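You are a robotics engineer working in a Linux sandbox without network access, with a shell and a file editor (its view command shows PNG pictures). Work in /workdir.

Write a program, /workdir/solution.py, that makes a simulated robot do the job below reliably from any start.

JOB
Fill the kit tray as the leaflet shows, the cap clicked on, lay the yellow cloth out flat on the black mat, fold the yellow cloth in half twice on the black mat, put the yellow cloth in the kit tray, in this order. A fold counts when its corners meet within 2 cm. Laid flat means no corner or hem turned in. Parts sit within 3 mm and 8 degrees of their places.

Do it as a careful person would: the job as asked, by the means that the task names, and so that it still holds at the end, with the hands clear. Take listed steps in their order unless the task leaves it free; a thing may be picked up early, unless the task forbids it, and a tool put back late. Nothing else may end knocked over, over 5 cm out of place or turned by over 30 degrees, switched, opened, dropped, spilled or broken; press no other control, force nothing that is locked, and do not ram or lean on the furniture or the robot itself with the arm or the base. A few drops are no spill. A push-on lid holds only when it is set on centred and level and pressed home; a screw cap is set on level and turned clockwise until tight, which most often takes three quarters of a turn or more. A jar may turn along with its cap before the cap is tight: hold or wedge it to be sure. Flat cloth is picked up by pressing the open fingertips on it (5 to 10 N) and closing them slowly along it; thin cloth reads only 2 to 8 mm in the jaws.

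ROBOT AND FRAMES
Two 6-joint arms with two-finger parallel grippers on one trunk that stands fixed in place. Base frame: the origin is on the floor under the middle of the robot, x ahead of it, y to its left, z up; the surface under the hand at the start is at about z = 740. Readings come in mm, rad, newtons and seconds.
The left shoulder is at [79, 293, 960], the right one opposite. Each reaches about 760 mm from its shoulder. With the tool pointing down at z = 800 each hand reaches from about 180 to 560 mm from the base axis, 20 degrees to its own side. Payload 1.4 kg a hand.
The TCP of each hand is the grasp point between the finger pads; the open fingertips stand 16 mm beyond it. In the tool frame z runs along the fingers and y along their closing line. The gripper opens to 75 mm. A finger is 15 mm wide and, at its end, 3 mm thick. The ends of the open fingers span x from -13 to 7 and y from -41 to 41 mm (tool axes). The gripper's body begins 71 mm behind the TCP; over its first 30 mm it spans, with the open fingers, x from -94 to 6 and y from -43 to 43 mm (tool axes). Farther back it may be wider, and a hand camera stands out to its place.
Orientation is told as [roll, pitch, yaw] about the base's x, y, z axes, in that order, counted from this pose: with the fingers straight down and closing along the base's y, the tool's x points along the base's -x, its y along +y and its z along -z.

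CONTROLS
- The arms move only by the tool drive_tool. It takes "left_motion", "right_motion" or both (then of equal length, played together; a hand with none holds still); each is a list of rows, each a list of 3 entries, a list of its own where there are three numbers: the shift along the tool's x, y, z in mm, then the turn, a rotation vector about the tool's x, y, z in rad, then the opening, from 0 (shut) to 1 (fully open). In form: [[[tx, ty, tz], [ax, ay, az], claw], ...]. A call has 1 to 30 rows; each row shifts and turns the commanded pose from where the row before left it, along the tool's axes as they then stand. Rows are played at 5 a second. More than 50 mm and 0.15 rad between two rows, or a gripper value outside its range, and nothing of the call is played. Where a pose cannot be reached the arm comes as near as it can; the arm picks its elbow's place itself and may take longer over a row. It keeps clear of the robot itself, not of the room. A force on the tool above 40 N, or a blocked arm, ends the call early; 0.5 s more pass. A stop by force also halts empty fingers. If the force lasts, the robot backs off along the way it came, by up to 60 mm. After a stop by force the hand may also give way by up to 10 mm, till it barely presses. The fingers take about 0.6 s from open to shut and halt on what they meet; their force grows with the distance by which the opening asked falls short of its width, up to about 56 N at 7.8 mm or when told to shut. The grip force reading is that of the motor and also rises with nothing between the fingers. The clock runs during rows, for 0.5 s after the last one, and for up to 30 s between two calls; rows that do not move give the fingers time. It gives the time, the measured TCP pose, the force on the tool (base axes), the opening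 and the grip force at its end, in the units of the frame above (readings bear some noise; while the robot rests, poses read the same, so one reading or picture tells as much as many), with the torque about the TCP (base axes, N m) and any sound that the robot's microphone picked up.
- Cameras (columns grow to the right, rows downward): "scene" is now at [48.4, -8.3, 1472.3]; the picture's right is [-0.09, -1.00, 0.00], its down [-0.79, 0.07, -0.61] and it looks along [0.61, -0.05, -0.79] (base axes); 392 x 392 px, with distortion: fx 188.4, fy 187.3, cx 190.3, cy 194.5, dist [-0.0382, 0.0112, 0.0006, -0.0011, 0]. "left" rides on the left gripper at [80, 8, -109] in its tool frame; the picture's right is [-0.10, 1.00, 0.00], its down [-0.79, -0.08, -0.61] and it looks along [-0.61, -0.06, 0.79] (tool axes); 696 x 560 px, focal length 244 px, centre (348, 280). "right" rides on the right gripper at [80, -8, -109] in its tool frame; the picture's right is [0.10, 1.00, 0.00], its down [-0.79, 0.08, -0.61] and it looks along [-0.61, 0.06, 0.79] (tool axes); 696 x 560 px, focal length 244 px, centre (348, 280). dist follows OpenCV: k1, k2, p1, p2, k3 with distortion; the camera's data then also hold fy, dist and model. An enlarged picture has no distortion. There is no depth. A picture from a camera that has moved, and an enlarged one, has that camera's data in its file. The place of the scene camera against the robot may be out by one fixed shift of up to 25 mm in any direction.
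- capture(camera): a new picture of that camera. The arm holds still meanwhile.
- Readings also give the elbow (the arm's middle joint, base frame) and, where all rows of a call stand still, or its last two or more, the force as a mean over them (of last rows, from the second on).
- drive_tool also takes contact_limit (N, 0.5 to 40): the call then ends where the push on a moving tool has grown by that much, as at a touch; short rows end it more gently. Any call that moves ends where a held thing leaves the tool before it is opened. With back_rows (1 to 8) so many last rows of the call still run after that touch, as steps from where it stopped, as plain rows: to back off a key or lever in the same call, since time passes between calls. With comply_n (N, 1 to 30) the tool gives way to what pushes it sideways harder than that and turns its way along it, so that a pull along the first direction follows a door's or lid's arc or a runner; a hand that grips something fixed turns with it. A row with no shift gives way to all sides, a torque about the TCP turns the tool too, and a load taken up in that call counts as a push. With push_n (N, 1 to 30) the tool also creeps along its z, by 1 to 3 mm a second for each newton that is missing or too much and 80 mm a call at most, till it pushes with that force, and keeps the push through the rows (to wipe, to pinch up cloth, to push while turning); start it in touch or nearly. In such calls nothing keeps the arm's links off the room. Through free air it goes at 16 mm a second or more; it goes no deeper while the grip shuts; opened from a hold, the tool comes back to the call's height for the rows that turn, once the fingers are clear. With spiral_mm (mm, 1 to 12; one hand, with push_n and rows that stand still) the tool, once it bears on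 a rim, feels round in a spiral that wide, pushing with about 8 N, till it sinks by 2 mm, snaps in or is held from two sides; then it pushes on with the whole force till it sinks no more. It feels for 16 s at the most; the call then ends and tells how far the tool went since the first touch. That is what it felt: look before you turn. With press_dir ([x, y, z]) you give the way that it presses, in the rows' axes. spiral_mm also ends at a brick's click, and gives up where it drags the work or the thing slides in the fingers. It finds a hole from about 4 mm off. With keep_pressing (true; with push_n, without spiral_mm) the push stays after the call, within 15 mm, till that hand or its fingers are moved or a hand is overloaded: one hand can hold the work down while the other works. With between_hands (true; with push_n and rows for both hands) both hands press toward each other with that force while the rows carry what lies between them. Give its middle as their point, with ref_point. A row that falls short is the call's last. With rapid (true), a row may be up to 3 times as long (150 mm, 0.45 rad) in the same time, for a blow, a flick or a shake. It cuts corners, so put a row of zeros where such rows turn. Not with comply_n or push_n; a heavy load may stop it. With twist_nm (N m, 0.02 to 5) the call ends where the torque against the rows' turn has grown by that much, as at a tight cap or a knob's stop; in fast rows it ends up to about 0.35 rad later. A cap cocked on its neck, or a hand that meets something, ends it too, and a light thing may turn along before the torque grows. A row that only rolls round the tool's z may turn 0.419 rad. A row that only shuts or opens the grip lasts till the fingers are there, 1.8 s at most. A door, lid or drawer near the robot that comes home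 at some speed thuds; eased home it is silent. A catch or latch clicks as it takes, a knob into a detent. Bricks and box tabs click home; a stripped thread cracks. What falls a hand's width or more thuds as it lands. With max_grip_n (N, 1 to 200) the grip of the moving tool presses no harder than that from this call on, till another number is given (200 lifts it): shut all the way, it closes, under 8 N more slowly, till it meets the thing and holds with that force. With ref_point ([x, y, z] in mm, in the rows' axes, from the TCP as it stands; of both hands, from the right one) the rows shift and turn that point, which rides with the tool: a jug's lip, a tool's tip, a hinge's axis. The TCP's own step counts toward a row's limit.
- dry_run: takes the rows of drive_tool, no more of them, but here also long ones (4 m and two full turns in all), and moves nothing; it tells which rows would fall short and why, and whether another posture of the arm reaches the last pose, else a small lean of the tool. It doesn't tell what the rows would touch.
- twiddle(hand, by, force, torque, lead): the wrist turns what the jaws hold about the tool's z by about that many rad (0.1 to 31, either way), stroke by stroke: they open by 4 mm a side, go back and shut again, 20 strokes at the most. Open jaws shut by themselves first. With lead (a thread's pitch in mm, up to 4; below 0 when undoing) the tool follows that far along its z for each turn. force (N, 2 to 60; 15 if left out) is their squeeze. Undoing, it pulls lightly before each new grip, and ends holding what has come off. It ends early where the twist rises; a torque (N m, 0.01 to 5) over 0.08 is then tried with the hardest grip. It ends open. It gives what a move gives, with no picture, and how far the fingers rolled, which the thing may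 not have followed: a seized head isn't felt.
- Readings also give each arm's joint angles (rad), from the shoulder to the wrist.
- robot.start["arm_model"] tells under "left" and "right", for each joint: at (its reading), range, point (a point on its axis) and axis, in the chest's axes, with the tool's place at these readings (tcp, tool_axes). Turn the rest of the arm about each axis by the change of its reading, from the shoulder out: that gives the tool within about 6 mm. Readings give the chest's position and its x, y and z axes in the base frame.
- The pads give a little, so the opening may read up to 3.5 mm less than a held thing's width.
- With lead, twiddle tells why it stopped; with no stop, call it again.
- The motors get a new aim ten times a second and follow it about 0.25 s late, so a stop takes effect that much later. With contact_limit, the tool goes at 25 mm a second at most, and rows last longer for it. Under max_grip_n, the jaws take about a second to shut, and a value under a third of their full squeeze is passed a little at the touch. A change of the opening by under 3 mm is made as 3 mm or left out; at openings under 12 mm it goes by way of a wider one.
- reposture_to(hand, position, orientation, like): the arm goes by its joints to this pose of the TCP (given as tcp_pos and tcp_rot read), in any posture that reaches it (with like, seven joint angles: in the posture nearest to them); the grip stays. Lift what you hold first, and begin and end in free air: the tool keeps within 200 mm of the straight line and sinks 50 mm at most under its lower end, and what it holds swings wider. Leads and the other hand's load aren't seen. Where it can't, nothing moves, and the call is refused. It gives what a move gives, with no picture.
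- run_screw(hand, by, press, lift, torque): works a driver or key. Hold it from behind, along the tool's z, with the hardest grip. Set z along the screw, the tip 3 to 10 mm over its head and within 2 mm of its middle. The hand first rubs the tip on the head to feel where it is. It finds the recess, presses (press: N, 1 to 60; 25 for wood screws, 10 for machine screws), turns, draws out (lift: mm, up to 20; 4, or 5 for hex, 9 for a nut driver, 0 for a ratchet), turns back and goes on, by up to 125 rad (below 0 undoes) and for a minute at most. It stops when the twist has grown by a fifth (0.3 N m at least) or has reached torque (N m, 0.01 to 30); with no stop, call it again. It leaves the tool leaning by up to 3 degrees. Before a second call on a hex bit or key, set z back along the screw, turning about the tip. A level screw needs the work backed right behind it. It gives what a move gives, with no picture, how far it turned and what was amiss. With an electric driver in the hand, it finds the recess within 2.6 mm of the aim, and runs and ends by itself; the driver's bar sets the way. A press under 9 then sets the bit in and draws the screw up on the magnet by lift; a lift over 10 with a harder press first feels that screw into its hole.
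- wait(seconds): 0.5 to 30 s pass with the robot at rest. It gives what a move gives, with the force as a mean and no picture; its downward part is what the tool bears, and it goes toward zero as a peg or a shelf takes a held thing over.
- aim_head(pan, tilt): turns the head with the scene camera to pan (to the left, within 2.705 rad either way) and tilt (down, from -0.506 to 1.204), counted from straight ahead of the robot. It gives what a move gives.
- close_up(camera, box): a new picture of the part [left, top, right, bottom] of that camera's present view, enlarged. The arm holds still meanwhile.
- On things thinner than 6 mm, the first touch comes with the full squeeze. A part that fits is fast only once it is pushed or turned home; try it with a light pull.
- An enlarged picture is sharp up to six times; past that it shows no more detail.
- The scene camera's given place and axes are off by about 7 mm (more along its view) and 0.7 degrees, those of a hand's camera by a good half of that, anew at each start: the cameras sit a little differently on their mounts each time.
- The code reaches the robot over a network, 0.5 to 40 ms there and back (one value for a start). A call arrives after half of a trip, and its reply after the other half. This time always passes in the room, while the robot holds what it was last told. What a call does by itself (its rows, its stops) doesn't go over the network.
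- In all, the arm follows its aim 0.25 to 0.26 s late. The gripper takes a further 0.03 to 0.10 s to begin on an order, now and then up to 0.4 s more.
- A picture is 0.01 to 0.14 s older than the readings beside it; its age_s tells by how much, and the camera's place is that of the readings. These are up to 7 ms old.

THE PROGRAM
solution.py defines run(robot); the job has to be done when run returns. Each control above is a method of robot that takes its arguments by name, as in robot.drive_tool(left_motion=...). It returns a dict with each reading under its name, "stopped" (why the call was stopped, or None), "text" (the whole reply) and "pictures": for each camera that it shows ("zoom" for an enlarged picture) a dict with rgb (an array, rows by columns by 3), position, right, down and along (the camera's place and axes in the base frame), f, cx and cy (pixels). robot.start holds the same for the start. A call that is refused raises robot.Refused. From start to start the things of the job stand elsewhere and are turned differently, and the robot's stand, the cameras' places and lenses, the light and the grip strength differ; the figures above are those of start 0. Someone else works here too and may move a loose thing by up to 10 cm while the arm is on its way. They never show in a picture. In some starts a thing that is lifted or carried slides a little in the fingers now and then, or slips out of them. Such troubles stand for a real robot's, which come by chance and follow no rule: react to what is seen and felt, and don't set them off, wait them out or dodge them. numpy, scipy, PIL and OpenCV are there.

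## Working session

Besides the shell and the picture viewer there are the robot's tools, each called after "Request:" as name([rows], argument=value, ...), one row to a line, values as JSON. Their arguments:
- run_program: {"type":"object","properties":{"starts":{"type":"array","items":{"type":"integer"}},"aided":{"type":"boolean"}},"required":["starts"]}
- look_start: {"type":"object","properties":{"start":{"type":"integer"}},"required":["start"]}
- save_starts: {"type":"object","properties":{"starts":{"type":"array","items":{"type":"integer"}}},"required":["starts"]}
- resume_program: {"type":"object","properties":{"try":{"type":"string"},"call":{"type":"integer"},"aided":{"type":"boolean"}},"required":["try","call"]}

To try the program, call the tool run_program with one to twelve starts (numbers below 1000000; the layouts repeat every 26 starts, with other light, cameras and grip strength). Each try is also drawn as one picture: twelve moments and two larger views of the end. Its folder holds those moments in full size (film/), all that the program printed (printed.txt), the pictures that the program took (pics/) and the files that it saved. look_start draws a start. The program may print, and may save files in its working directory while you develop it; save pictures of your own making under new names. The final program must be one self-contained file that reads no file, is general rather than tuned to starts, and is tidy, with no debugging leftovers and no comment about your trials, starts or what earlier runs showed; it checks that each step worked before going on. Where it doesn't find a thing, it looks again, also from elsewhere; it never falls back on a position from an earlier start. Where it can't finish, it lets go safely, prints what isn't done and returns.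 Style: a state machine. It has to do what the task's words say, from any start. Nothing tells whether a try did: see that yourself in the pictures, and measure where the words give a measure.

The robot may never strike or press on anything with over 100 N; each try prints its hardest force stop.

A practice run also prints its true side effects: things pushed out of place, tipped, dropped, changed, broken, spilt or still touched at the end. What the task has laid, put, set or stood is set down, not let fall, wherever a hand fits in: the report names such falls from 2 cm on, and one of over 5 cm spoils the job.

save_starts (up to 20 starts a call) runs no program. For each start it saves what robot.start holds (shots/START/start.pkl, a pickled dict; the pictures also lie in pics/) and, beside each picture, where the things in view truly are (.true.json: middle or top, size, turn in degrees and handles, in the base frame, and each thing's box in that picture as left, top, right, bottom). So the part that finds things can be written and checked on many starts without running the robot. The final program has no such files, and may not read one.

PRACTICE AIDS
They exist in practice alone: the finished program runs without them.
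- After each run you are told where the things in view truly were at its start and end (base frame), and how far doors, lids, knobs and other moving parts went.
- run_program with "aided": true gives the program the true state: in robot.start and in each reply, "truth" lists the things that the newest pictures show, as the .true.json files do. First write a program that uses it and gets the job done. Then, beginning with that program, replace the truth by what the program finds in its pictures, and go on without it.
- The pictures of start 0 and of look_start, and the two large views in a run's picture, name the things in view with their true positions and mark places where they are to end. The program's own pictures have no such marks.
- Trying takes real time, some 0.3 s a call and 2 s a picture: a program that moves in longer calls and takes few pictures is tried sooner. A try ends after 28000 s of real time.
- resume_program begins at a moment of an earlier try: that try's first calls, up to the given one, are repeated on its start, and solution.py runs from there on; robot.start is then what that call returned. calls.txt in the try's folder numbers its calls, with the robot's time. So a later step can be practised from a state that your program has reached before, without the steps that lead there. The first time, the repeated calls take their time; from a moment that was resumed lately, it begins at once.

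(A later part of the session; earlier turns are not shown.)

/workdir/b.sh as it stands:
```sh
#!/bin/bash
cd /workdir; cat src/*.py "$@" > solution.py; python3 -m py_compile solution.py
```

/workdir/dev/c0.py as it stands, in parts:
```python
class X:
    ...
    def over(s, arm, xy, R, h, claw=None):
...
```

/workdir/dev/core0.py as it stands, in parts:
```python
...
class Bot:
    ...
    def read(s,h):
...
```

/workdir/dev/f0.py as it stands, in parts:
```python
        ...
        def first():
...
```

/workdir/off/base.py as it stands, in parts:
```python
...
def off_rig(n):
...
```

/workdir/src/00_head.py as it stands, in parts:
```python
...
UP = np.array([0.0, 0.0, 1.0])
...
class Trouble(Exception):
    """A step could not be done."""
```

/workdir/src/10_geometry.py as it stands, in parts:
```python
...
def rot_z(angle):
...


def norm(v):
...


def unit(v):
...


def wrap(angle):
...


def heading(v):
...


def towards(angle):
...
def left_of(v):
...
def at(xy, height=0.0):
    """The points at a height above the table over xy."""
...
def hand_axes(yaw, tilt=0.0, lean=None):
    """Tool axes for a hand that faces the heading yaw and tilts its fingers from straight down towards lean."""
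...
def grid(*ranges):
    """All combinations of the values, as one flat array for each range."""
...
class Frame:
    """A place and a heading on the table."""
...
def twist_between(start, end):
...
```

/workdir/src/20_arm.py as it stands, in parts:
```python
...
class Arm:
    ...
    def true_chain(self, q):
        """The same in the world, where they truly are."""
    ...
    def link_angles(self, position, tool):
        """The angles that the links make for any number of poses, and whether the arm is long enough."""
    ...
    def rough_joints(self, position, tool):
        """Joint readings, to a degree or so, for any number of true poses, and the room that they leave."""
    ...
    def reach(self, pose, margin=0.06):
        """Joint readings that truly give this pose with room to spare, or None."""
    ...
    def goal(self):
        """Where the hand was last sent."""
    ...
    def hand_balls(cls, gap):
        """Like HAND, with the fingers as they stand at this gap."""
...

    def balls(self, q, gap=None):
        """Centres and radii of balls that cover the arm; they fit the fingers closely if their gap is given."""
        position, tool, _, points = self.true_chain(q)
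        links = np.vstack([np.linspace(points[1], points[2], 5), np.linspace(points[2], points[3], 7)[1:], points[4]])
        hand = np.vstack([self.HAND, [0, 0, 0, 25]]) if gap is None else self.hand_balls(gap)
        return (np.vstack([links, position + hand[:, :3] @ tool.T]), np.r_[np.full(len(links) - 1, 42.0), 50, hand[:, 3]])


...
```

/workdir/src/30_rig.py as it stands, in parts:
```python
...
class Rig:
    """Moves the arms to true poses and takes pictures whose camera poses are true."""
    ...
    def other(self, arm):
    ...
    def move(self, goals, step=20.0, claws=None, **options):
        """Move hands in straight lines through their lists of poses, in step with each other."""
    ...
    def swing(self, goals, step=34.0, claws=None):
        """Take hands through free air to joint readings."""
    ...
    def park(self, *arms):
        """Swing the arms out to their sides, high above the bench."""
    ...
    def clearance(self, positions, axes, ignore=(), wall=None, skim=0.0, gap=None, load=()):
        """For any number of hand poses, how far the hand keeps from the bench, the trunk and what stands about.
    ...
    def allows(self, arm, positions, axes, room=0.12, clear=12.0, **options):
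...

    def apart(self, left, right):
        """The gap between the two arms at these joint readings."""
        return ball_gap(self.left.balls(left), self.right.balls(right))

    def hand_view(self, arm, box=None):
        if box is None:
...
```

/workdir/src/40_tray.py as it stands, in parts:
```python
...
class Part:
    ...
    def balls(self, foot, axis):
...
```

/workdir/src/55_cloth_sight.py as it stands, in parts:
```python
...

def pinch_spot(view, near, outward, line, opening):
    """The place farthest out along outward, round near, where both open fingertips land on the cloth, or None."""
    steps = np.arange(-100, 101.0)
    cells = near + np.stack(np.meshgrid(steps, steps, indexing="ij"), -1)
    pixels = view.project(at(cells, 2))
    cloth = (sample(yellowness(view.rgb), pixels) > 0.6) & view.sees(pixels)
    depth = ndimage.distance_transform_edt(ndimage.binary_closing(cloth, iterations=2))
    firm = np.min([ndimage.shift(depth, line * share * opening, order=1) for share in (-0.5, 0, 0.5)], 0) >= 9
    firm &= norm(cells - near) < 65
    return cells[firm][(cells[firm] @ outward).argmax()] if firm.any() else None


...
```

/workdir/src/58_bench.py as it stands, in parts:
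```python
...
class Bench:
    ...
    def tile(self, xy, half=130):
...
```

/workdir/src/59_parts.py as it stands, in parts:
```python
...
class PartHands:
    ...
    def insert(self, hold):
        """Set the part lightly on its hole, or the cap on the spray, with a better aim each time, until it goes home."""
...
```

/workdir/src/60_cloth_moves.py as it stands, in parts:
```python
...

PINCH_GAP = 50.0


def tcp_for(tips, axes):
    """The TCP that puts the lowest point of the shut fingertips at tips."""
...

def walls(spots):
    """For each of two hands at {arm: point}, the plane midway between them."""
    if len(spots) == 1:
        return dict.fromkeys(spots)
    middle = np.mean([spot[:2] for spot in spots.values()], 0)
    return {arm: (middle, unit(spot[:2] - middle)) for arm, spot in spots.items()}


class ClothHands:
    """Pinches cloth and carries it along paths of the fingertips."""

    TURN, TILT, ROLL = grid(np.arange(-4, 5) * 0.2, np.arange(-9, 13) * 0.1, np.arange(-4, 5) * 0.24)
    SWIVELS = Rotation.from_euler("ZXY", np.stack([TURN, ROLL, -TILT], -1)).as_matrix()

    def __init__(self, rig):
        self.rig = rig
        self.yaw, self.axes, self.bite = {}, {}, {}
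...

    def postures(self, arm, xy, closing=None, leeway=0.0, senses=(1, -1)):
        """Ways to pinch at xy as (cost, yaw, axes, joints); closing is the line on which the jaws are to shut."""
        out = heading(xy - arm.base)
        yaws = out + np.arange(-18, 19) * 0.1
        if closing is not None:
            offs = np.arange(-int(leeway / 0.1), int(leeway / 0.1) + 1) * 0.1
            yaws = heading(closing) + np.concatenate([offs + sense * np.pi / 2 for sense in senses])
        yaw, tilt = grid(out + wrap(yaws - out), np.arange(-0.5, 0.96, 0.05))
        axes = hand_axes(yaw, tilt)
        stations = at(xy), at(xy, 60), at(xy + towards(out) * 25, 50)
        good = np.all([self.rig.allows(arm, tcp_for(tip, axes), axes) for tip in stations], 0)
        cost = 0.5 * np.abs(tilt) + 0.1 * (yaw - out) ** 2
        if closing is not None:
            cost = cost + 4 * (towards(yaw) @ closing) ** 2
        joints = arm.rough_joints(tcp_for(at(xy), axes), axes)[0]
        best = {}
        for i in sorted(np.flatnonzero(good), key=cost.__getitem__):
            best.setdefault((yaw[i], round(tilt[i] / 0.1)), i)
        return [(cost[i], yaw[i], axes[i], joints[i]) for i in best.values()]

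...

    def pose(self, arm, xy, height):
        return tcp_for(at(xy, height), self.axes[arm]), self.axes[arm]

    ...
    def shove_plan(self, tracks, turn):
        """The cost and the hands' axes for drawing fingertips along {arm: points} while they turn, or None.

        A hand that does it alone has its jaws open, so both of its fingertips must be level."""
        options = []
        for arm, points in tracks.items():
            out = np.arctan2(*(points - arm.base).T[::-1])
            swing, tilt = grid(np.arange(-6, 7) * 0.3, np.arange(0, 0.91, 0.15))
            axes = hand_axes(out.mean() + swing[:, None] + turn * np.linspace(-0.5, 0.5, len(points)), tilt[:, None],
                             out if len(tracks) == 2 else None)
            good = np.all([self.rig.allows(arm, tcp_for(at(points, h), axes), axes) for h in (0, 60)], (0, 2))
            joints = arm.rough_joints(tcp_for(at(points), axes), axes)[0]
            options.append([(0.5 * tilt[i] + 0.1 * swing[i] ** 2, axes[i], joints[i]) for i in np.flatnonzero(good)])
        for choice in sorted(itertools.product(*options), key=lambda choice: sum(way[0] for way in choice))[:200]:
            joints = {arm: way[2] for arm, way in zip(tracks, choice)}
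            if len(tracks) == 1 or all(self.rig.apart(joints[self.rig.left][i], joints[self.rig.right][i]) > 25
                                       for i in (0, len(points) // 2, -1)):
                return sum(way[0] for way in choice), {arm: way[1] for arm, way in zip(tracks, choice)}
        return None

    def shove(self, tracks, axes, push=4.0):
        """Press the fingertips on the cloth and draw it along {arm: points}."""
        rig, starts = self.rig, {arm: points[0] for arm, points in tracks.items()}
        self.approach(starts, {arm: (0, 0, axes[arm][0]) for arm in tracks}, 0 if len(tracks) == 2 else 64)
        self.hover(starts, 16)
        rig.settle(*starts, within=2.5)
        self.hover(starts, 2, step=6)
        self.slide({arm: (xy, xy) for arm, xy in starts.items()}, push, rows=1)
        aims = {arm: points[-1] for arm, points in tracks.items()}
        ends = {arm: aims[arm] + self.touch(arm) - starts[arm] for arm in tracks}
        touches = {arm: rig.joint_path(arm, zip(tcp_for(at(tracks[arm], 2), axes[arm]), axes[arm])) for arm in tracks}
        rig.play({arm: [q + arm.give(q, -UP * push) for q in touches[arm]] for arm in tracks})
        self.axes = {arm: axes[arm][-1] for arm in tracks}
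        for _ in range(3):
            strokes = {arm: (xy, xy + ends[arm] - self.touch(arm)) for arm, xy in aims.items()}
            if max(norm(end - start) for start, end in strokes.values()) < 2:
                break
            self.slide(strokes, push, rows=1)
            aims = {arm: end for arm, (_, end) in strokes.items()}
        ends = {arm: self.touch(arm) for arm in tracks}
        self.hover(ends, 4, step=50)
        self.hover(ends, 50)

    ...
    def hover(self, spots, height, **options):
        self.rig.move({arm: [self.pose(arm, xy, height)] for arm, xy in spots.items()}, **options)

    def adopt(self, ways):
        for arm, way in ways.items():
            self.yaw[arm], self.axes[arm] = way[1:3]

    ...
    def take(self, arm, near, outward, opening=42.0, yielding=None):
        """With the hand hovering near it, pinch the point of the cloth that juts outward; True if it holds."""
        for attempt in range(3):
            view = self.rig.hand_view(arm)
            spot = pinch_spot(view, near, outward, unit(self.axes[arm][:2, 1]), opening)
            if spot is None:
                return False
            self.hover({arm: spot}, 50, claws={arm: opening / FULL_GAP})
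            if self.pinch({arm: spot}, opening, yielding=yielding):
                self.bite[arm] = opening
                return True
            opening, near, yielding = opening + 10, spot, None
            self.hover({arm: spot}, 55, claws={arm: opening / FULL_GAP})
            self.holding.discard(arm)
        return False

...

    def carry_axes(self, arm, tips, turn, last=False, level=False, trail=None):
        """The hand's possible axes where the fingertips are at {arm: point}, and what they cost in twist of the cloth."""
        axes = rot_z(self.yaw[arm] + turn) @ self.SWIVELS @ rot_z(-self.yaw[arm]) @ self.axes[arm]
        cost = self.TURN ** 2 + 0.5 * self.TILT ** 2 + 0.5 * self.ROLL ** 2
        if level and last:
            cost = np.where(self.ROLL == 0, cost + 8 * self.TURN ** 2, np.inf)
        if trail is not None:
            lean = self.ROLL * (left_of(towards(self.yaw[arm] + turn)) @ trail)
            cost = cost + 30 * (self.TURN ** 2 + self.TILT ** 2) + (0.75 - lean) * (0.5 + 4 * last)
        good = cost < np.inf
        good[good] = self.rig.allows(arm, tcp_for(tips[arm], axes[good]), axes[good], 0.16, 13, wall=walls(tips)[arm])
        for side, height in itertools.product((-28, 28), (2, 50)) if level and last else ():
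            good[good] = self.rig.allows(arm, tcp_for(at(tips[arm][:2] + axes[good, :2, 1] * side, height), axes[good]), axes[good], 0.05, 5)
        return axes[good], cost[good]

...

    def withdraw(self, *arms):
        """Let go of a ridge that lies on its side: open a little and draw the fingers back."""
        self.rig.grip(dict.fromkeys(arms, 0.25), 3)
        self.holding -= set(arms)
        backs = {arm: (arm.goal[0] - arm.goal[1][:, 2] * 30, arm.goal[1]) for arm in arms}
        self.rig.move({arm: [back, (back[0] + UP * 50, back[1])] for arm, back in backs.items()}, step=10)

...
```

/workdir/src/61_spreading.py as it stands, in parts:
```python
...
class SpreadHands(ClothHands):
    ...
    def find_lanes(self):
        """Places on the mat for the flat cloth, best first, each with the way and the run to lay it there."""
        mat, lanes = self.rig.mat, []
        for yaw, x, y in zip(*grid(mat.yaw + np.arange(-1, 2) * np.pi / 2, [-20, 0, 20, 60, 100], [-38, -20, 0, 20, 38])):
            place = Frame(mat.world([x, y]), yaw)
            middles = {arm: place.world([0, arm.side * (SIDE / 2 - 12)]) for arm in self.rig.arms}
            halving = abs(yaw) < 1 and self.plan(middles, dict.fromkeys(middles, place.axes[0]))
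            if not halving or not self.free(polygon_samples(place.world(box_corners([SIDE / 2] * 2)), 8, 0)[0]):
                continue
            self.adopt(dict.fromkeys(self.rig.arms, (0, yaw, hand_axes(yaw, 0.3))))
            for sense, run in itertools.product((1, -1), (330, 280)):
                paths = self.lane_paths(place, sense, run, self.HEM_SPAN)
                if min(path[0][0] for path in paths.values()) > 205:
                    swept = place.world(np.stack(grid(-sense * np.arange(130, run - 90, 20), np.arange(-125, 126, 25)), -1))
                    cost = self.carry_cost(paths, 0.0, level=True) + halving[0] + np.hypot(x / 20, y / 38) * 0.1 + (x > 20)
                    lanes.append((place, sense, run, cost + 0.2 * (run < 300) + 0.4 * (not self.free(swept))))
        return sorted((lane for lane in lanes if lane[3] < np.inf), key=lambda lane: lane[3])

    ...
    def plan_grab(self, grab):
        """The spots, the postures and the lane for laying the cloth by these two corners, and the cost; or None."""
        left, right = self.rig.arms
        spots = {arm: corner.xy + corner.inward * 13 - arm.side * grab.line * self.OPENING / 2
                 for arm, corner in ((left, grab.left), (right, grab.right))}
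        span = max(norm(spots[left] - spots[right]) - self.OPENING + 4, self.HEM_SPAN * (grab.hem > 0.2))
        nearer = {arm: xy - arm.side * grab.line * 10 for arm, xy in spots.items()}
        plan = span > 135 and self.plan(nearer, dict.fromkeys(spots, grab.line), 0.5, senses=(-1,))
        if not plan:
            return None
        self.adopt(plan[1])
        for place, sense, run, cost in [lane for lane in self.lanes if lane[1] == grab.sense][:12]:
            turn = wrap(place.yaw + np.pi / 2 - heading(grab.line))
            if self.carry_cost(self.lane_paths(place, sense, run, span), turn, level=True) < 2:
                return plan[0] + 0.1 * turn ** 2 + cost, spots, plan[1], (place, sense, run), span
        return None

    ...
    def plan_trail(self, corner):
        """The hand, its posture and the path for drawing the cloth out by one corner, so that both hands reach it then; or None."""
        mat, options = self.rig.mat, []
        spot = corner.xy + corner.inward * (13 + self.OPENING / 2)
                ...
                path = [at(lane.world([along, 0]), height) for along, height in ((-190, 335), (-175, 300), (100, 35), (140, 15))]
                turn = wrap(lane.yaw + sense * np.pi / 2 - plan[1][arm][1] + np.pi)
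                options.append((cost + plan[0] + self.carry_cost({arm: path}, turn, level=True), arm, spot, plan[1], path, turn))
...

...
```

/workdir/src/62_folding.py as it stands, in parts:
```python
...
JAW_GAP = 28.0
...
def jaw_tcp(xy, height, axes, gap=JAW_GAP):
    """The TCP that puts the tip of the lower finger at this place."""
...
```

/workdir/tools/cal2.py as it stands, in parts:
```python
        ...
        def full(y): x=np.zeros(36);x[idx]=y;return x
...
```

```bash
cd /workdir; cat > dev/k2.py <<'E'
import re
@guard
def run(robot):
    rig = Rig(robot); R = np.random.default_rng(1); out = []; rig.mat = Frame([420, 0], 0)
    for arm in rig.arms: arm.error[:] = 0
    rig.park(*rig.arms)
    for mover in rig.arms:
        rig.park(*rig.arms)
        rig.swing({mover: mover.reach((at([400, mover.side * 100], 150), hand_axes(0, .3)), .1)}, claws={mover: .56}); got = 0
        while got < 170:
            y = R.uniform(-330, 450) * mover.side; h = R.choice([15, 60, 150, 280]); yaw = heading(np.array([250, y]) - mover.base) + R.uniform(-1.3, 1.3)
            axes = hand_axes(yaw, R.uniform(-.3, 0.9), yaw + R.uniform(-1, 1))
            poses = [(at([x, y], h), axes) for x in np.arange(380, 119, -10)]
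            qs = [mover.reach(p, 0.03) for p in poses]; n = next((i for i in range(27) if qs[i] is None), 27)
            if n < 6 or rig.clearance(*poses[0]) < 0: continue
            cur, rows = mover.reading, []
            for p in poses[:n]:
                t = twist_between(cur, p); rows.append([(t[:3] @ cur[1]).tolist(), (t[3:] @ cur[1]).tolist(), 0.56]); cur = p
            try: txt = robot.dry_run(**{mover.name + '_motion': rows})['text']
            except robot.Refused as e: txt = str(e)
            out.append(dict(mover=mover.name, q=qs[:n], text=txt)); got += 1
    pickle.dump(out, open('k2.pkl', 'wb'))
E
./b.sh dev/dbg.py dev/k2.py
```

```text
(no output)
```

Request:
run_program(starts=[0], aided=true)

```text
start 0: the program ran to its end; ended at 37 s after 347 calls; force stops 0; side effects: none; picture: runs/141_start0/film.png
truly, at the start (base frame, mm): screen spray middle [591.0, -108.0, 784.0], turned 45.0 degrees; dust brush middle [651.0, -20.0, 776.0], turned -88.0 degrees; swab tube middle [415.0, -90.0, 773.0], turned 63.0 degrees; spray cap middle [590.0, -185.0, 753.0], turned 167.0 degrees; yellow cloth middle [351.0, 150.0, 757.0], its own corners [[366.0, 262.0, 742.0], [384.0, 178.0, 741.0], [425.0, 74.0, 741.0], [253.0, 154.0, 741.0]], 32% lying open; black mat top [422.0, -135.0, 740.0], turned -90.0 degrees; kit tray top [545.0, 154.0, 744.0], turned -90.0 degrees; kit tray middle [545.0, 185.0, 755.0], turned -90.0 degrees; thumb nut middle [555.0, -355.0, 745.0], turned -90.0 degrees; thumb nut middle [607.0, -355.0, 745.0], turned -90.0 degrees
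truly, at the end (base frame, mm): screen spray middle [591.0, -108.0, 784.0], turned 45.0 degrees; dust brush middle [651.0, -20.0, 776.0], turned -88.0 degrees; swab tube middle [415.0, -90.0, 773.0], turned 63.0 degrees; spray cap middle [590.0, -185.0, 753.0], turned 167.0 degrees; yellow cloth middle [351.0, 150.0, 757.0], its own corners [[366.0, 262.0, 742.0], [384.0, 178.0, 741.0], [425.0, 74.0, 741.0], [253.0, 154.0, 741.0]], 32% lying open; black mat top [422.0, -135.0, 740.0], turned -90.0 degrees; kit tray top [545.0, 154.0, 744.0], turned -90.0 degrees; thumb nut middle [555.0, -355.0, 745.0], turned -90.0 degrees; thumb nut middle [607.0, -355.0, 745.0], turned -90.0 degrees; thumb nut middle [659.0, -355.0, 745.0], turned -90.0 degrees; kit tray middle [545.0, 185.0, 755.0], turned -90.0 degrees; thumb nut middle [711.0, -355.0, 745.0], turned -90.0 degrees; face plate middle [635.0, -470.0, 755.0], turned -90.0 degrees
```

```bash
cd /workdir; cat runs/141_start0/log.txt 2>/dev/null | head; cat > off/k2.py <<'E'
exec(open('off/base.py').read())
import re, collections
from scipy.optimize import minimize
D = pickle.load(open('runs/141_start0/k2.pkl', 'rb')); rig, T = off_rig(0)
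for a in rig.arms: a.error[:] = 0
print(collections.Counter(m[1] for d in D for m in [re.search(r'\(row \d+: ([^;]*)', d['text'])] if m))
hits, frees = [], []
for d in D:
    arm = rig.left if d['mover'] == 'left' else rig.right
    m = re.search(r"\(row (\d+): ([^;]*); short by ([\d.]+)", d['text'])
    if not m: frees.append(arm.balls(d['q'][-1], 42)); continue
    i = int(m[1]) - 1
    if i == 0 or 'body' not in m[2]: continue
    q = d['q'][i] + (d['q'][i - 1] - d['q'][i]) * min(float(m[3]) / 10, 1); hits.append(arm.balls(q, 42))
print(len(hits), len(frees))
for c, r in hits:
    beam = norm(np.maximum(c - [160, 0, 895], 0)[:, ::2]) - r; beam[:6] = 999; tr = norm(c[:, :2]) - r
    print(int(beam.min()), beam.argmin(), '|', int(tr.min()), tr.argmin(), c[tr.argmin()].round().astype(int).tolist(), end=' ;; ') if beam.min() > 0 else None
f = np.array([(norm(c[:, :2]) - r).min() for c, r in frees]); print('\nfree trunk', np.sort(f)[:20].round())
E
python3 off/k2.py
```

```text
Counter({"the arm would meet the robot's body": 240})
240 100
31 15 | 247 4 [20, 289, 1216] ;; 1 37 | 244 7 [162, 236, 1131] ;; 4 29 | 267 4 [74, 300, 1224] ;; 8 30 | 168 30 [198, -16, 866] ;; 3 37 | 252 34 [147, 253, 1085] ;; 3 23 | 232 4 [-57, 268, 1183] ;; 23 23 | 260 7 [90, 289, 1167] ;; 5 37 | 168 37 [186, 35, 806] ;; 3 37 | 188 37 [184, 100, 805] ;; 5 37 | 272 0 [80, 304, 960] ;; 1 28 | 185 30 [204, 69, 846] ;; 2 13 | 278 0 [77, 311, 960] ;; 4 37 | 265 37 [148, 245, 921] ;; 5 37 | 177 28 [198, 65, 888] ;; 0 37 | 193 11 [164, 180, 1054] ;; 4 15 | 245 4 [-2, 287, 1210] ;; 4 37 | 167 37 [185, 36, 844] ;; 0 28 | 246 30 [203, 187, 905] ;; 4 37 | 235 37 [186, 177, 796] ;; 6 30 | 141 5 [171, 67, 1108] ;; 6 37 | 256 37 [188, 204, 825] ;; 5 37 | 248 37 [187, 194, 828] ;; 0 37 | 266 0 [80, 298, 960] ;;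 4 37 | 271 0 [80, 303, 960] ;; 8 37 | 278 0 [77, 311, 960] ;; 3 37 | 164 37 [185, 16, 801] ;; 3 30 | 207 30 [194, 138, 859] ;; 5 37 | 267 0 [80, 299, 960] ;; 9 37 | 277 0 [77, 310, 960] ;; 4 37 | 262 0 [79, 294, 960] ;; 4 15 | 246 4 [38, 285, 1220] ;; 3 37 | 171 37 [184, 56, 803] ;; 3 37 | 278 0 [77, 311, 960] ;; 1 31 | 168 31 [192, -53, 887] ;; 1 37 | 106 37 [98, 82, 917] ;; 5 37 | 265 0 [80, -297, 960] ;; 1 29 | 165 31 [195, -21, 827] ;; 4 37 | 184 37 [185, -89, 845] ;; 0 37 | 99 34 [136, 30, 973] ;; 3 37 | 197 37 [185, -117, 804] ;; 7 37 | 226 37 [189, -160, 839] ;; 7 37 | 273 0 [79, -305, 960] ;; 2 31 | 164 31 [192, -31, 843] ;; 9 37 | 278 0 [76, -312, 960] ;; 1 29 | 139 6 [158, -88, 1134] ;; 4 37 | 169 37 [185, 46, 830] ;; 7 37 | 173 29 [199, -42, 886] ;; 43 23 | 263 2 [47, -302, 1088] ;; 1 37 | 197 37 [182, -120, 851] ;; 4 31 | 122 5 [159, -44, 1091] ;; 2 37 | 184 37 [184, -93, 791] ;; 0 31 | 120 5 [148, -68, 1126] ;; 1 37 | 210 5 [178, -179, 1158] ;; 2 29 | 137 6 [160, -81, 1122] ;; 0 37 | 257 37 [181, -212, 862] ;; 10 37 | 274 0 [79, -306, 960] ;; 0 13 | 247 29 [207, -185, 881] ;; 9 37 | 268 0 [80, -300, 960] ;; 0 37 | 160 37 [181, -7, 826] ;; 5 15 | 251 8 [151, -251, 1158] ;; 5 37 | 279 0 [76, -312, 960] ;; 1 28 | 280 0 [74, -314, 960] ;; 9 31 | 175 31 [200, -47, 857] ;; 0 37 | 144 6 [167, -83, 1119] ;; 
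free trunk [-19.  -9.  -8.  -6.   3.   5.  14.  15.  17.  24.  24.  25.  26.  26.  27.  28.  33.  36.  38.  39.]
```

```bash
cd /workdir; grep -n "wall\|\.apart(\|\.balls(\|carry_cost\|carry_axes\|\.hover(" src/*.py | grep -v "^src/60" | cut -c1-210; sed -n 1,110p src/62_folding.py
```

```text
src/30_rig.py:150:        balls = [[arm.balls(q) for q in path] for arm, path in zip(self.arms, (left, right))]
src/30_rig.py:179:    def clearance(self, positions, axes, ignore=(), wall=None, skim=0.0, gap=None, load=()):
src/30_rig.py:182:        A wall (a point and a normal) is an upright plane that the hand has to stay in front of.
src/30_rig.py:189:        if wall is not None:
src/30_rig.py:190:            gaps.append((centres[..., :2] - wall[0]) @ wall[1])
src/30_rig.py:205:        return ball_gap(self.left.balls(left), self.right.balls(right))
src/30_rig.py:337:        """Learn how the camera sits on the hand from the fingertips, held up before the room's walls."""
src/59_parts.py:114:        self.inside, arm.load = inside, self.part.balls(*inside)
src/59_parts.py:262:                self.hover(hold, mouth, height)
src/59_parts.py:300:    """A way for an arm to slide the tray to a target, holding it by a wall of its bed."""
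src/59_parts.py:334:        """True if the hand got hold of the wall and slid it all the way."""
src/59_parts.py:348:        log('   wall', arm.gap, (arm.pose[0] - position).round(1))
src/61_spreading.py:55:                    cost = self.carry_cost(paths, 0.0, level=True) + halving[0] + np.hypot(x / 20, y / 38) * 0.1 + (x > 20)
src/61_spreading.py:82:            if self.carry_cost(self.lane_paths(place, sense, run, span), turn, level=True) < 2:
src/61_spreading.py:150:                options.append((cost + plan[0] + self.carry_cost({arm: path}, turn, level=True), arm, spot, plan[1], path, turn))
src/62_folding.py:149:        passing = [arm.balls(arm.rough_joints(jaw_tcp(xy, height, plan.axes(share)), plan.axes(share))[0], JAW_GAP)
src/62_folding.py:163:                if ball_gap(other.balls(joints[i], 0), passing) > 10:
src/62_folding.py:235:                        return cost + self.carry_cost(paths, place.yaw - frame.yaw, trail=side * place.axes[0]), paths
src/62_folding.py:284:        self.hover({other: spot}, 25)
src/62_folding.py:286:        self.hover({other: spot}, 4, step=7)
src/62_folding.py:304:        self.hover({other: spot}, 6)


# ---------------------------------------------------------------- gripping folded cloth by its faces

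JAW_GAP = 28.0
STRIP_HALF = np.array([63.0, 125.0])
PAD_HALF = np.array([63.0, 63.0])
STRIP_BITE = np.array([20.0, 36.0])         # the lower fingertip's aim: in from the hem, back from its loose corners
PAD_BITE = np.array([31.0, 24.0])


def jaw_axes(way, tilt, sense):
    """Axes of a hand whose fingers lean towards the heading way, one finger above the other."""
    return hand_axes(way + sense * np.pi / 2, tilt, way)


def jaw_tcp(xy, height, axes, gap=JAW_GAP):
    """The TCP that puts the tip of the lower finger at this place."""
    return tcp_for(at(xy, height), axes) + axes[..., 1] * np.sign(axes[..., 2:, 1]) * (gap / 2 + 3)


def jaw_tip(arm):
    position, axes = arm.pose
    return position - jaw_tcp([0, 0], -TABLE_Z, axes, arm.gap)


class Hem:
    """An open edge of folded cloth, from the end of the fold to the loose corners; width is the cloth's, across it.

    A finger that has slipped under the fold can run along it and so get under all layers at the corners."""

    def __init__(self, folded, loose, inward, width):
        self.folded, self.loose, self.inward, self.width = folded, loose, inward, width
        self.sense = np.sign(cross2(inward, loose - folded))
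        self.along = left_of(inward) * self.sense
        self.door = folded + inward * 22

    def spot(self, bite):
        return self.loose + self.inward * bite[0] - self.along * bite[1]

    def way(self, angle):
        """The heading that is turned by this angle from along the hem towards the cloth."""
        return heading(self.along) - self.sense * angle


def hem_of(corners, folded, loose):
    """The hem between two of a four-sided cloth's corners."""
    across = corners[(2 * folded - loose) % 4] - corners[folded], corners[(2 * loose - folded) % 4] - corners[loose]
    return Hem(corners[folded], corners[loose], unit(across[0] + across[1]), norm(across[1]))


def strip_hems(side):
    """The hems at the two ends of a strip whose loose edges lie to this side of its frame's x."""
    return ((1, 0), (2, 3)) if side > 0 else ((0, 1), (3, 2))


class Slip:
    """How one hand gets to grip a hem near its loose corners while the other pins the cloth down."""

    def __init__(self, arm, hem, spot, entry, grip, cost):
        self.arm, self.hem, self.spot, self.entry, self.grip, self.cost = arm, hem, spot, entry, grip, cost
        self.pin = self.poses = self.exit = None

    def axes(self, share):
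        angle, tilt = self.entry + (self.grip - self.entry) * share
        return jaw_axes(self.hem.way(angle), tilt, self.hem.sense)

    def doorstep(self, depth):
        return self.hem.door + towards(self.hem.way(self.entry[0])) * depth

    def turned(self, turn, tilt, twist):
        """The hand's axes when the gripped corners have been turned over, like a page, by this angle."""
        way = self.hem.way(self.grip[0])
        bend = (np.pi / 2 - tilt) * np.cos(turn)
        return (rot_z(twist) @ rot(np.r_[left_of(self.hem.inward), 0] * turn) @ rot(np.r_[left_of(towards(way)), 0] * bend)
                @ jaw_axes(way, np.pi / 2, self.hem.sense))


class FoldHands(SpreadHands):
    """Grips the loose corners of folded cloth between the flats of the fingers, which leaves no crease."""

    def cheapest(self, arm, axes, cost, stations, **options):
        """The index of the cheapest axes that allow the lower fingertip at each (xy, height, gap), or None."""
        good = np.all([self.rig.allows(arm, jaw_tcp(xy, height, axes, gap), axes, 0.13, 8, skim=14, **options)
                       for xy, height, gap in stations], 0) & (cost < np.inf)
        return np.flatnonzero(good)[cost[good].argmin()] if good.any() else None

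    def slip_plans(self, arm, hem, bite):
        """Ways for a hand to grip a hem near its loose corners."""
        angle, tilt = grid(np.arange(0.5, 1.01, 0.1), [0.85, 0.9])
        cost = 3 * (angle - 0.7) ** 2 + 2 * (0.9 - tilt)
        before, spot = hem.door - towards(hem.way(angle)) * 15, hem.spot(bite)
        i = self.cheapest(arm, jaw_axes(hem.way(angle), tilt, hem.sense), cost,
                          [(before, 0, JAW_GAP), (before, 50, JAW_GAP), (hem.door + hem.along * 12, 0, JAW_GAP)])
        if i is None:
            return
        entry, entry_cost = np.array([angle[i], tilt[i]]), cost[i]
        angle, tilt = grid(np.arange(0.6, 1.11, 0.1), [0.7, 0.8, 0.9])
        cost = entry_cost + 2 * (angle - 0.8) ** 2 + (0.9 - tilt)
        while (i := self.cheapest(arm, jaw_axes(hem.way(angle), tilt, hem.sense), cost,
                                  [(spot, 0, JAW_GAP), (spot, 5, 3), (spot, 50, 3)])) is not None:
            yield Slip(arm, hem, spot, entry, np.array([angle[i], tilt[i]]), cost[i])
            cost = np.where(angle < angle[i], cost, np.inf)

    def plan_page(self, plan):
        """Add the poses that turn the gripped end over, like a page, on to the other end; True if there are any."""
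        hem, start = plan.hem, plan.spot
        end = start + hem.inward * (hem.width - 2 * STRIP_BITE[0] - self.SHORT) + hem.along * self.ALONG
        tilt, twist = grid(np.arange(0.4, 0.91, 0.1), np.arange(-3, 4) * 0.1)
        cost = 0.6 * np.abs(0.8 - tilt) + 8 * twist ** 2
```

```bash
cd /workdir; sed -n 140,170p src/62_folding.py; sed -n 205,262p src/62_folding.py
```

```text
        plan.poses = [(jaw_tcp(xy[i], height, axes[i], 3), axes[i]) for xy, height, _ in path]
        plan.exit, plan.cost = np.r_[-towards(way[i]) * 26, 20], plan.cost + cost[i]
        return True

    def plan_pin(self, plan):
        """Find where and how the other hand can press the cloth down, close to the fold's end; True if it can."""
        rig, hem, arm, other = self.rig, plan.hem, plan.arm, self.rig.other(plan.arm)
        stations = [(plan.doorstep(-20), 50, 0), (plan.doorstep(14), 0, 0)]
        stations += [(hem.door + (plan.spot - hem.door) * share, 0, 1) for share in (0.4, 0.7, 1)]
        passing = [arm.balls(arm.rough_joints(jaw_tcp(xy, height, plan.axes(share)), plan.axes(share))[0], JAW_GAP)
                   for xy, height, share in stations]
        passing = np.vstack([centres for centres, _ in passing]), np.hstack([radii for _, radii in passing])
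        hand = other.hand_balls(0)
        for depth in (65, 75, 85, 100):
            xy = hem.folded + hem.inward * depth + hem.along * 16
            out = heading(xy - other.base)
            swing, tilt, lean = grid(np.arange(-4, 5) * 0.4, np.arange(0, 0.91, 0.15), np.arange(-3, 4) * 0.4)
            axes = hand_axes(out + swing, tilt, out + lean)
            good = np.all([rig.allows(other, tcp_for(at(xy, h), axes), axes, skim=8) for h in (0, 62)], 0)
            joints = other.rough_joints(tcp_for(at(xy), axes), axes)[0]
            centres = tcp_for(at(xy), axes)[:, None] + hand[:, :3] @ np.swapaxes(axes, -1, -2)
            good &= (norm(centres[:, :, None] - passing[0]) - hand[:, 3:] - passing[1]).min((1, 2)) > 10
            for i in sorted(np.flatnonzero(good), key=(tilt + 0.1 * swing ** 2).__getitem__)[:25]:
                if ball_gap(other.balls(joints[i], 0), passing) > 10:
                    plan.pin, plan.cost = (xy, axes[i]), plan.cost + (depth - 65) / 60
                    return True
        return False

    def best_slip(self, corners, hems, bed=None):
        """The cheapest way to grip by one of the hems (pairs of corner numbers) and fold, or lay in the bed; or None."""
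        plans = []
            if plan is None or 2 * plan.cost > limit:
                return None
            shove = next(filter(None, (self.shift_plan(frame, place, grip) for grip in grips)), None)
            return shove and (2 * plan.cost, shove)

        turns = np.arange(-4, 5) * 0.2 if bed is None else np.arange(-9, 10) * 0.25
        return self.best_place(frame, half, turns, worth, 300.0)

    def plan_halving(self, corners):
        """How two hands pinch the flat cloth on its middle line and lay it down doubled, or None.

        Gives the spots, the postures, the turn, the paths, the strip's place and the side that its hems lie to."""
        left, right = self.rig.arms
        middles, pinches = (corners + np.roll(corners, -1, 0)) / 2, []
        for i in range(4):
            line = unit(middles[i] - middles[i - 2])
            spots = {left: middles[i] - line * 12, right: middles[i - 2] + line * 12}
            plan = self.plan(spots, dict.fromkeys(spots, left_of(line)))
            if plan is not None:
                pinches.append((plan[0], spots, plan[1], Frame(corners.mean(0), heading(line) - np.pi / 2)))
        for _, spots, ways, frame in sorted(pinches, key=lambda pinch: pinch[0]):
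            self.adopt(ways)
            span = norm(spots[left] - spots[right]) / 2 - 1
            for side in (1, -1):
                def worth(place, limit):
                    fold = self.best_slip(place.world(box_corners(STRIP_HALF)), strip_hems(side))
                    cost = 0.8 if fold is None else min(fold.cost, 0.8)
                    paths = {arm: [at(place.world([side * (back - STRIP_HALF[0]), arm.side * span]), height)
                                   for back, height in ((165, 140), (150, 105), (50, 30), (0, 6))] for arm in spots}
                    if cost < limit:
                        return cost + self.carry_cost(paths, place.yaw - frame.yaw, trail=side * place.axes[0]), paths

                found = self.best_place(frame, STRIP_HALF, np.arange(-4, 5) * 0.2, worth, 400.0)
                if found is not None:
                    return spots, ways, found[0].yaw - frame.yaw, found[1], found[0], side
        return None

    def halve(self, spots, ways, turn, paths, place, side):
        """Make the first fold; False if the cloth was not caught."""
        self.approach(spots, ways, 44)
        if not self.pinch(spots, 44):
            self.spread({arm: left_of(place.axes[1]) for arm in spots}, 20)
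            return False
        self.carry({arm: [self.tip(arm) + UP * 130, path[0]] for arm, path in paths.items()}, turn)
        self.carry({arm: path[1:] for arm, path in paths.items()}, trail=side * place.axes[0])
        self.withdraw(*spots)
        return True

    def shift_plan(self, start, end, grips):
        """Tracks and axes for sliding the cloth from one frame to another by fingertips at {arm: point in it}."""
        turn = wrap(end.yaw - start.yaw)
        shares = np.linspace(0, 1, int(max(abs(turn) / 0.09, norm(end.xy - start.xy) / 12)) + 2)
        frames = [Frame(start.xy + (end.xy - start.xy) * share, start.yaw + turn * share) for share in shares]
        tracks = {arm: np.array([frame.world(point) for frame in frames]) for arm, point in grips.items()}
        plan = self.shove_plan(tracks, turn)
        return plan and (tracks, plan[1])

    def skim(self, arm, stations, rows):
```

```bash
cd /workdir; python3 - <<'E'
import re
def sub(f, a, b, n=1):
    s = open(f).read(); assert s.count(a) >= 1, (f, a); open(f, 'w').write(s.replace(a, b) if n == 0 else s.replace(a, b, n))
f = 'src/20_arm.py'; s = open(f).read()
i = s.index('    def balls(self, q, gap=None):')
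open(f, 'w').write(s[:i] + '''    def balls(self, positions, axes, gap=None):
        """Centres and radii of balls that cover the arm, for any number of its hand's poses.

        They fit the fingers closely if their gap is given."""
        azimuth, shoulder, elbow = np.moveaxis(self.link_angles(positions - self.error[12:15], axes)[0][..., :3, None], -2, 0)
        out = np.concatenate([np.cos(azimuth), np.sin(azimuth), 0 * azimuth], -1)
        joints = [np.r_[self.base, self.point[1, 2]] + self.error[12:15] + out * norm(self.point[1, :2] - self.base)]
        for length, angle in zip(self.lengths, (shoulder, shoulder + elbow)):
            joints.append(joints[-1] + length * (np.sin(angle) * out + np.cos(angle) * UP))
        hand = np.vstack([[*self.wrist, 60], np.vstack([self.HAND, [0, 0, 0, 25]]) if gap is None else self.hand_balls(gap)])
        centres = [np.linspace(*joints[:2], 4, False, axis=-2), np.linspace(*joints[1:], 7, axis=-2),
                   positions[..., None, :] + hand[:, :3] @ np.swapaxes(axes, -1, -2)]
        return np.concatenate(centres, -2), np.r_[np.full(11, 42.0), hand[:, 3]]


def ball_gap(first, second):
    """How far apart two sets of balls are; either may be any number of such sets."""
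    squares = [np.sum(centres ** 2, -1) for centres, _ in (first, second)]
    distances = squares[0][..., :, None] + squares[1][..., None, :] - 2 * first[0] @ np.swapaxes(second[0], -1, -2)
    return (np.sqrt(np.abs(distances)) - first[1][:, None] - second[1]).min((-2, -1))
''')
f = 'src/30_rig.py'
sub(f, '''        balls = [[arm.balls(q) for q in path] for arm, path in zip(self.arms, (left, right))]''', '''        balls = [[arm.balls(*arm.true_chain(q)[:2]) for q in path] for arm, path in zip(self.arms, (left, right))]''')
sub(f, "ignore=(), wall=None, skim", "ignore=(), skim")
sub(f, "        A wall (a point and a normal) is an upright plane that the hand has to stay in front of.\n", "")
sub(f, "        if wall is not None:\n            gaps.append((centres[..., :2] - wall[0]) @ wall[1])\n", "")
sub(f, '''    def apart(self, left, right):
        """The gap between the two arms at these joint readings."""
        return ball_gap(self.left.balls(left), self.right.balls(right))

''', '')
f = 'src/62_folding.py'
sub(f, '''        passing = [arm.balls(arm.rough_joints(jaw_tcp(xy, height, plan.axes(share)), plan.axes(share))[0], JAW_GAP)
                   for xy, height, share in stations]''', '''        passing = [arm.balls(jaw_tcp(xy, height, plan.axes(share)), plan.axes(share), JAW_GAP) for xy, height, share in stations]''')
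sub(f, "        hand = other.hand_balls(0)\n", "")
sub(f, '''            joints = other.rough_joints(tcp_for(at(xy), axes), axes)[0]
            centres = tcp_for(at(xy), axes)[:, None] + hand[:, :3] @ np.swapaxes(axes, -1, -2)
            good &= (norm(centres[:, :, None] - passing[0]) - hand[:, 3:] - passing[1]).min((1, 2)) > 10
            for i in sorted(np.flatnonzero(good), key=(tilt + 0.1 * swing ** 2).__getitem__)[:25]:
                if ball_gap(other.balls(joints[i], 0), passing) > 10:
                    plan.pin, plan.cost = (xy, axes[i]), plan.cost + (depth - 65) / 60
                    return True
''', '''            good[good] = ball_gap(other.balls(tcp_for(at(xy), axes[good]), axes[good], 0), passing) > 10
            if good.any():
                plan.pin = xy, axes[good][(tilt + 0.1 * swing ** 2)[good].argmin()]
                plan.cost += (depth - 65) / 60
                return True
''')
f = 'src/60_cloth_moves.py'; s = open(f).read()
a, b = s.index('def walls(spots):'), s.index('class ClothHands:')
s = s[:a] + '''def cheapest_pair(options):
    """The cost and the numbers of the cheapest among one or two arms' (costs, balls) that keep them apart, or None."""
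    if min(len(costs) for costs, _ in options) == 0:
        return None
    if len(options) == 1:
        return options[0][0].min(), [options[0][0].argmin()]
    for count in (1, 12, 50):
        few = [np.argsort(costs)[np.unique((np.linspace(0, 1, count) ** 3 * (len(costs) - 1)).astype(int))] for costs, _ in options]
        (first, (ones, radii)), (second, (others, _)) = options
        gaps = ball_gap((ones[few[0], None], radii), (others[None, few[1]], radii))
        sums = np.where(gaps.reshape(*gaps.shape[:2], -1).min(-1) > APART, first[few[0], None] + second[few[1]], np.inf)
        if sums.min() < np.inf:
            return sums.min(), [numbers[i] for numbers, i in zip(few, np.unravel_index(sums.argmin(), sums.shape))]
    return None


''' + s[b:]
s = s.replace('PINCH_GAP = 50.0\n', 'PINCH_GAP = 50.0\nAPART = 22.0                                # the least gap between the two arms\n')
a, b = s.index('    def postures('), s.index('    def pose(self')
s = s[:a] + '''    def postures(self, arm, xy, closing, leeway, senses):
        """The costs, yaws and axes of the ways to pinch at xy with the jaws shutting along the line closing."""
        out = heading(xy - arm.base)
        offs = np.arange(-int(leeway / 0.1), int(leeway / 0.1) + 1) * 0.1
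        yaws = heading(closing) + np.concatenate([offs + sense * np.pi / 2 for sense in senses])
        yaw, tilt = grid(out + wrap(yaws - out), np.arange(-0.5, 0.96, 0.05))
        axes = hand_axes(yaw, tilt)
        stations = at(xy), at(xy, 60), at(xy + towards(out) * 25, 50), at(xy - towards(out) * 15, 50)
        good = np.all([self.rig.allows(arm, tcp_for(tip, axes), axes) for tip in stations], 0)
        cost = 0.5 * np.abs(tilt) + 0.1 * (yaw - out) ** 2 + 4 * (towards(yaw) @ closing) ** 2
        return cost[good], yaw[good], axes[good]

    def plan(self, spots, closings, leeway=0.0, senses=(1, -1)):
        """The cost and each hand's (yaw, axes) for pinching at {arm: xy}, or None."""
        ways = {arm: self.postures(arm, xy, closings[arm], leeway, senses) for arm, xy in spots.items()}
        best = cheapest_pair([(cost, arm.balls(tcp_for(at(spots[arm]), axes), axes)) for arm, (cost, _, axes) in ways.items()])
        return best and (best[0], {arm: (ways[arm][1][i], ways[arm][2][i]) for arm, i in zip(ways, best[1])})

''' + s[b:]
a, b = s.index('        options = []\n        for arm, points in tracks.items():'), s.index('    def shove(self')
s = s[:a] + '''        options, ways = [], {}
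        for arm, points in tracks.items():
            out = np.arctan2(*(points - arm.base).T[::-1])
            swing, tilt = grid(np.arange(-6, 7) * 0.3, np.arange(0, 0.91, 0.15))
            axes = hand_axes(out.mean() + swing[:, None] + turn * np.linspace(-0.5, 0.5, len(points)), tilt[:, None],
                             out if len(tracks) == 2 else None)
            good = np.all([self.rig.allows(arm, tcp_for(at(points, h), axes), axes) for h in (0, 60)], (0, 2))
            ways[arm], some = axes[good], [0, len(points) // 2, -1]
            balls = arm.balls(tcp_for(at(points), axes[good])[:, some], axes[good][:, some])
            options.append(((0.5 * tilt + 0.1 * swing ** 2)[good], balls))
        best = cheapest_pair(options)
        return best and (best[0], {arm: ways[arm][i] for arm, i in zip(ways, best[1])})

''' + s[b:]
s = s.replace("{arm: (0, 0, axes[arm][0]) for arm in tracks}", "{arm: (0, axes[arm][0]) for arm in tracks}")
s = s.replace("self.yaw[arm], self.axes[arm] = way[1:3]", "self.yaw[arm], self.axes[arm] = way")
s = s.replace('''        self.rig.move({arm: [self.pose(arm, xy, height)] for arm, xy in spots.items()}, **options)
''', '''        self.follow({arm: [self.pose(arm, xy, height)] for arm, xy in spots.items()}, **options)

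    def follow(self, goals, **options):
        if not self.rig.move(goals, **options):
            raise Trouble("a hand was stopped on its way: " + str(self.rig.reply["stopped"]))
''')
s = s.replace('''        for attempt in range(3):
            view = self.rig.hand_view(arm)
            spot = pinch_spot(view, near, outward, unit(self.axes[arm][:2, 1]), opening)
            if spot is None:
                return False
''', '''        rig, other, axes = self.rig, self.rig.other(arm), self.axes[arm]
        for attempt in range(3):
            spots = pinch_spots(rig.hand_view(arm), near, outward, unit(axes[:2, 1]), opening)
            positions, turns = tcp_for(np.array([at(spots), at(spots, 55)]), axes), np.tile(axes, (2, len(spots), 1, 1))
            good = rig.allows(arm, positions, turns, 0.05, 10)
            good &= ball_gap(arm.balls(positions, turns), other.balls(*other.goal)) > APART - 7
            if not good.all(0).any():
                return False
            spot = spots[good.all(0).argmax()]
''')
a, b = s.index('    def carry_axes('), s.index('    def withdraw(')
s = s[:a] + '''    def carry_axes(self, arm, tip, turn, last, level=False, trail=None):
        """The hand's possible axes with its fingertips at tip, what they cost in twist of the cloth, and the arm's balls."""
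        axes = rot_z(self.yaw[arm] + turn) @ self.SWIVELS @ rot_z(-self.yaw[arm]) @ self.axes[arm]
        cost = self.TURN ** 2 + 0.5 * self.TILT ** 2 + 0.5 * self.ROLL ** 2
        if level and last:
            cost = np.where(self.ROLL == 0, cost + 8 * self.TURN ** 2, np.inf)
        if trail is not None:
            lean = self.ROLL * (left_of(towards(self.yaw[arm] + turn)) @ trail)
            cost = cost + 30 * (self.TURN ** 2 + self.TILT ** 2) + (0.75 - lean) * (0.5 + 4 * last)
        good = cost < np.inf
        good[good] = self.rig.allows(arm, tcp_for(tip, axes[good]), axes[good], 0.16, 13)
        for side, height in itertools.product((-28, 28), (2, 50)) if level and last else ():
            good[good] = self.rig.allows(arm, tcp_for(at(tip[:2] + axes[good, :2, 1] * side, height), axes[good]), axes[good], 0.05, 8)
        return axes[good], cost[good], arm.balls(tcp_for(tip, axes[good]), axes[good])

    def carry_cost(self, paths, turns, **ending):
        """What it costs to take the hands, turned by turns, along {arm: points}; inf if they cannot go there."""
        stations, total = list(zip(*paths.values())), 0.0
        for i, turn in reversed(list(enumerate(np.broadcast_to(turns, len(stations))))):
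            best = cheapest_pair([self.carry_axes(arm, tip, turn, i == len(stations) - 1, **ending)[1:]
                                  for arm, tip in zip(paths, stations[i])])
            if best is None:
                return np.inf
            total += best[0] / len(stations)
        return total

    def carry(self, paths, turn=0.0, step=20.0, **ending):
        """Take the fingertips along {arm: points} while the hands turn.

        Level ends with both fingertips equally high; with trail, the fingers lean that way to lay the ridge over."""
        points = np.array([[self.tip(arm)] + list(path) for arm, path in paths.items()])
        way = np.r_[0, np.cumsum(norm(np.diff(points, axis=1)).max(0) + 1e-6)]
        marks = np.concatenate([np.linspace(a, b, int((b - a) / 50) + 2)[1:] for a, b in zip(way, way[1:])])
        tips = np.array([[np.interp(marks, way, values) for values in path.T] for path in points]).transpose(2, 0, 1)
        options, choices = [], []
        for mark, station in zip(marks, tips):
            options.append([self.carry_axes(arm, tip, turn * mark / way[-1], mark == marks[-1], **ending) for arm, tip in zip(paths, station)])
            best = cheapest_pair([option[1:] for option in options[-1]])
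            if best is None:
                raise Trouble(f"the cloth cannot be carried to {np.round(station.mean(0))}")
            choices.append(best[1])
        goals = {}
        for k, arm in enumerate(paths):
            before, total, backs = arm.goal[1][None], np.zeros(1), []
            for option, choice in zip(options, choices):
                axes, cost, balls = option[k]
                if len(paths) == 2:
                    centres, radii = option[1 - k][2]
                    cost = cost + 100 * (ball_gap(balls, (centres[choice[1 - k]], radii)) <= APART)
                sums = total + 4 * (3 - axes.reshape(-1, 9) @ before.reshape(-1, 9).T)
                before, total = axes, sums.min(1) + cost
                backs.append(sums.argmin(1))
            index, goals[arm] = total.argmin(), []
            for station, option, choice, back in list(zip(tips, options, choices, backs))[::-1]:
                choice[k], axes, index = index, option[k][0][index], back[index]
                goals[arm].insert(0, (tcp_for(station[k], axes), axes))
            self.yaw[arm], self.axes[arm] = self.yaw[arm] + turn, rot_z(turn) @ self.axes[arm]
        self.follow(goals, step=step)

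''' + s[b:]
open(f, 'w').write(s)
f = 'src/55_cloth_sight.py'
sub(f, '''def pinch_spot(view, near, outward, line, opening):
    """The place farthest out along outward, round near, where both open fingertips land on the cloth, or None."""''', '''def pinch_spots(view, near, outward, line, opening):
    """The places round near where both open fingertips land on the cloth, as far out along outward as they go, outmost first."""''')
sub(f, '''    firm &= norm(cells - near) < 65
    return cells[firm][(cells[firm] @ outward).argmax()] if firm.any() else None''', '''    spots = cells[firm & (norm(cells - near) < 65)]
    return spots[np.argsort(-spots @ outward)][:600:3]''')
f = 'src/61_spreading.py'
sub(f, "self.adopt(dict.fromkeys(self.rig.arms, (0, yaw, hand_axes(yaw, 0.3))))", "self.adopt(dict.fromkeys(self.rig.arms, (yaw, hand_axes(yaw, 0.3))))")
sub(f, "plan[1][arm][1] + np.pi)", "plan[1][arm][0] + np.pi)")
sub(f, "grab.line * 10 for arm", "grab.line * 17 for arm")
E
grep -n "self.carry(" src/*.py | cut -c1-170; ./bf.sh; cat off/sp1.py | head -20
```

```text
src/60_cloth_moves.py:267:                    self.carry({arm: [tip + offset * [1, 1, 0], tip + offset] for arm, tip in tips.items()})
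src/61_spreading.py:112:        self.carry({arm: [self.tip(arm) + UP * 70] for arm in spots})
src/61_spreading.py:113:        self.carry({arm: [at(Frame(held.xy + (place.xy - held.xy) * share, held.yaw + turn * share).world([0, arm.side * width / 2]), height)
src/61_spreading.py:116:        self.carry({arm: path[:1] for arm, path in paths.items()})
src/61_spreading.py:122:                self.carry({arm: [path[i] + (path[i + 1] - path[i]) * t] for arm, path in paths.items()}, level=k == 4); FILM('lay')
src/61_spreading.py:124:            self.carry({arm: path[1:] for arm, path in paths.items()}, level=True)
src/61_spreading.py:162:        self.carry({arm: [start + UP * 70, at(start + (path[0] - start) * 0.3, 280), path[0]]}, turn)
src/61_spreading.py:164:        self.carry({arm: path[1:]}, level=True)
src/62_folding.py:244:        self.carry({arm: [self.tip(arm) + UP * 130, path[0]] for arm, path in paths.items()}, turn)
src/62_folding.py:245:        self.carry({arm: path[1:] for arm, path in paths.items()}, trail=side * place.axes[0])
exec(open('/workdir/off/plan1.py').read().split("if __name__")[0])
for n in map(int, sys.argv[1:]):
    job = off_job(n); rig, B = job.rig, job.bench; M = rig.mat; l, r = rig.arms; H = FoldHands(rig); t0 = time.time()
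    for p in PARTS: B.put(p, B.seat(p))
    L = H.lanes = H.find_lanes(); t1 = time.time()
    C = np.array(thing(truth_of(n), 'yellow cloth')['own_corners'])[:, :2]; c = min(C, key=lambda p: M.local(p)[0])
    class K: xy = c; inward = unit(C.mean(0) - c)
    p = H.plan_trail(K)
    print(n, len(L), [(M.local(a.xy).round().tolist(), round(a.yaw, 1), s, r, round(c, 2)) for k in (1, -1) for a, s, r, c in [x for x in L if x[1] == k][:1]], round(t1 - t0, 1), p and (p[0].name, M.local(np.array(p[3])[[0, -1]]).round().tolist(), round(p[4], 1)), round(time.time() - t1, 1))
```

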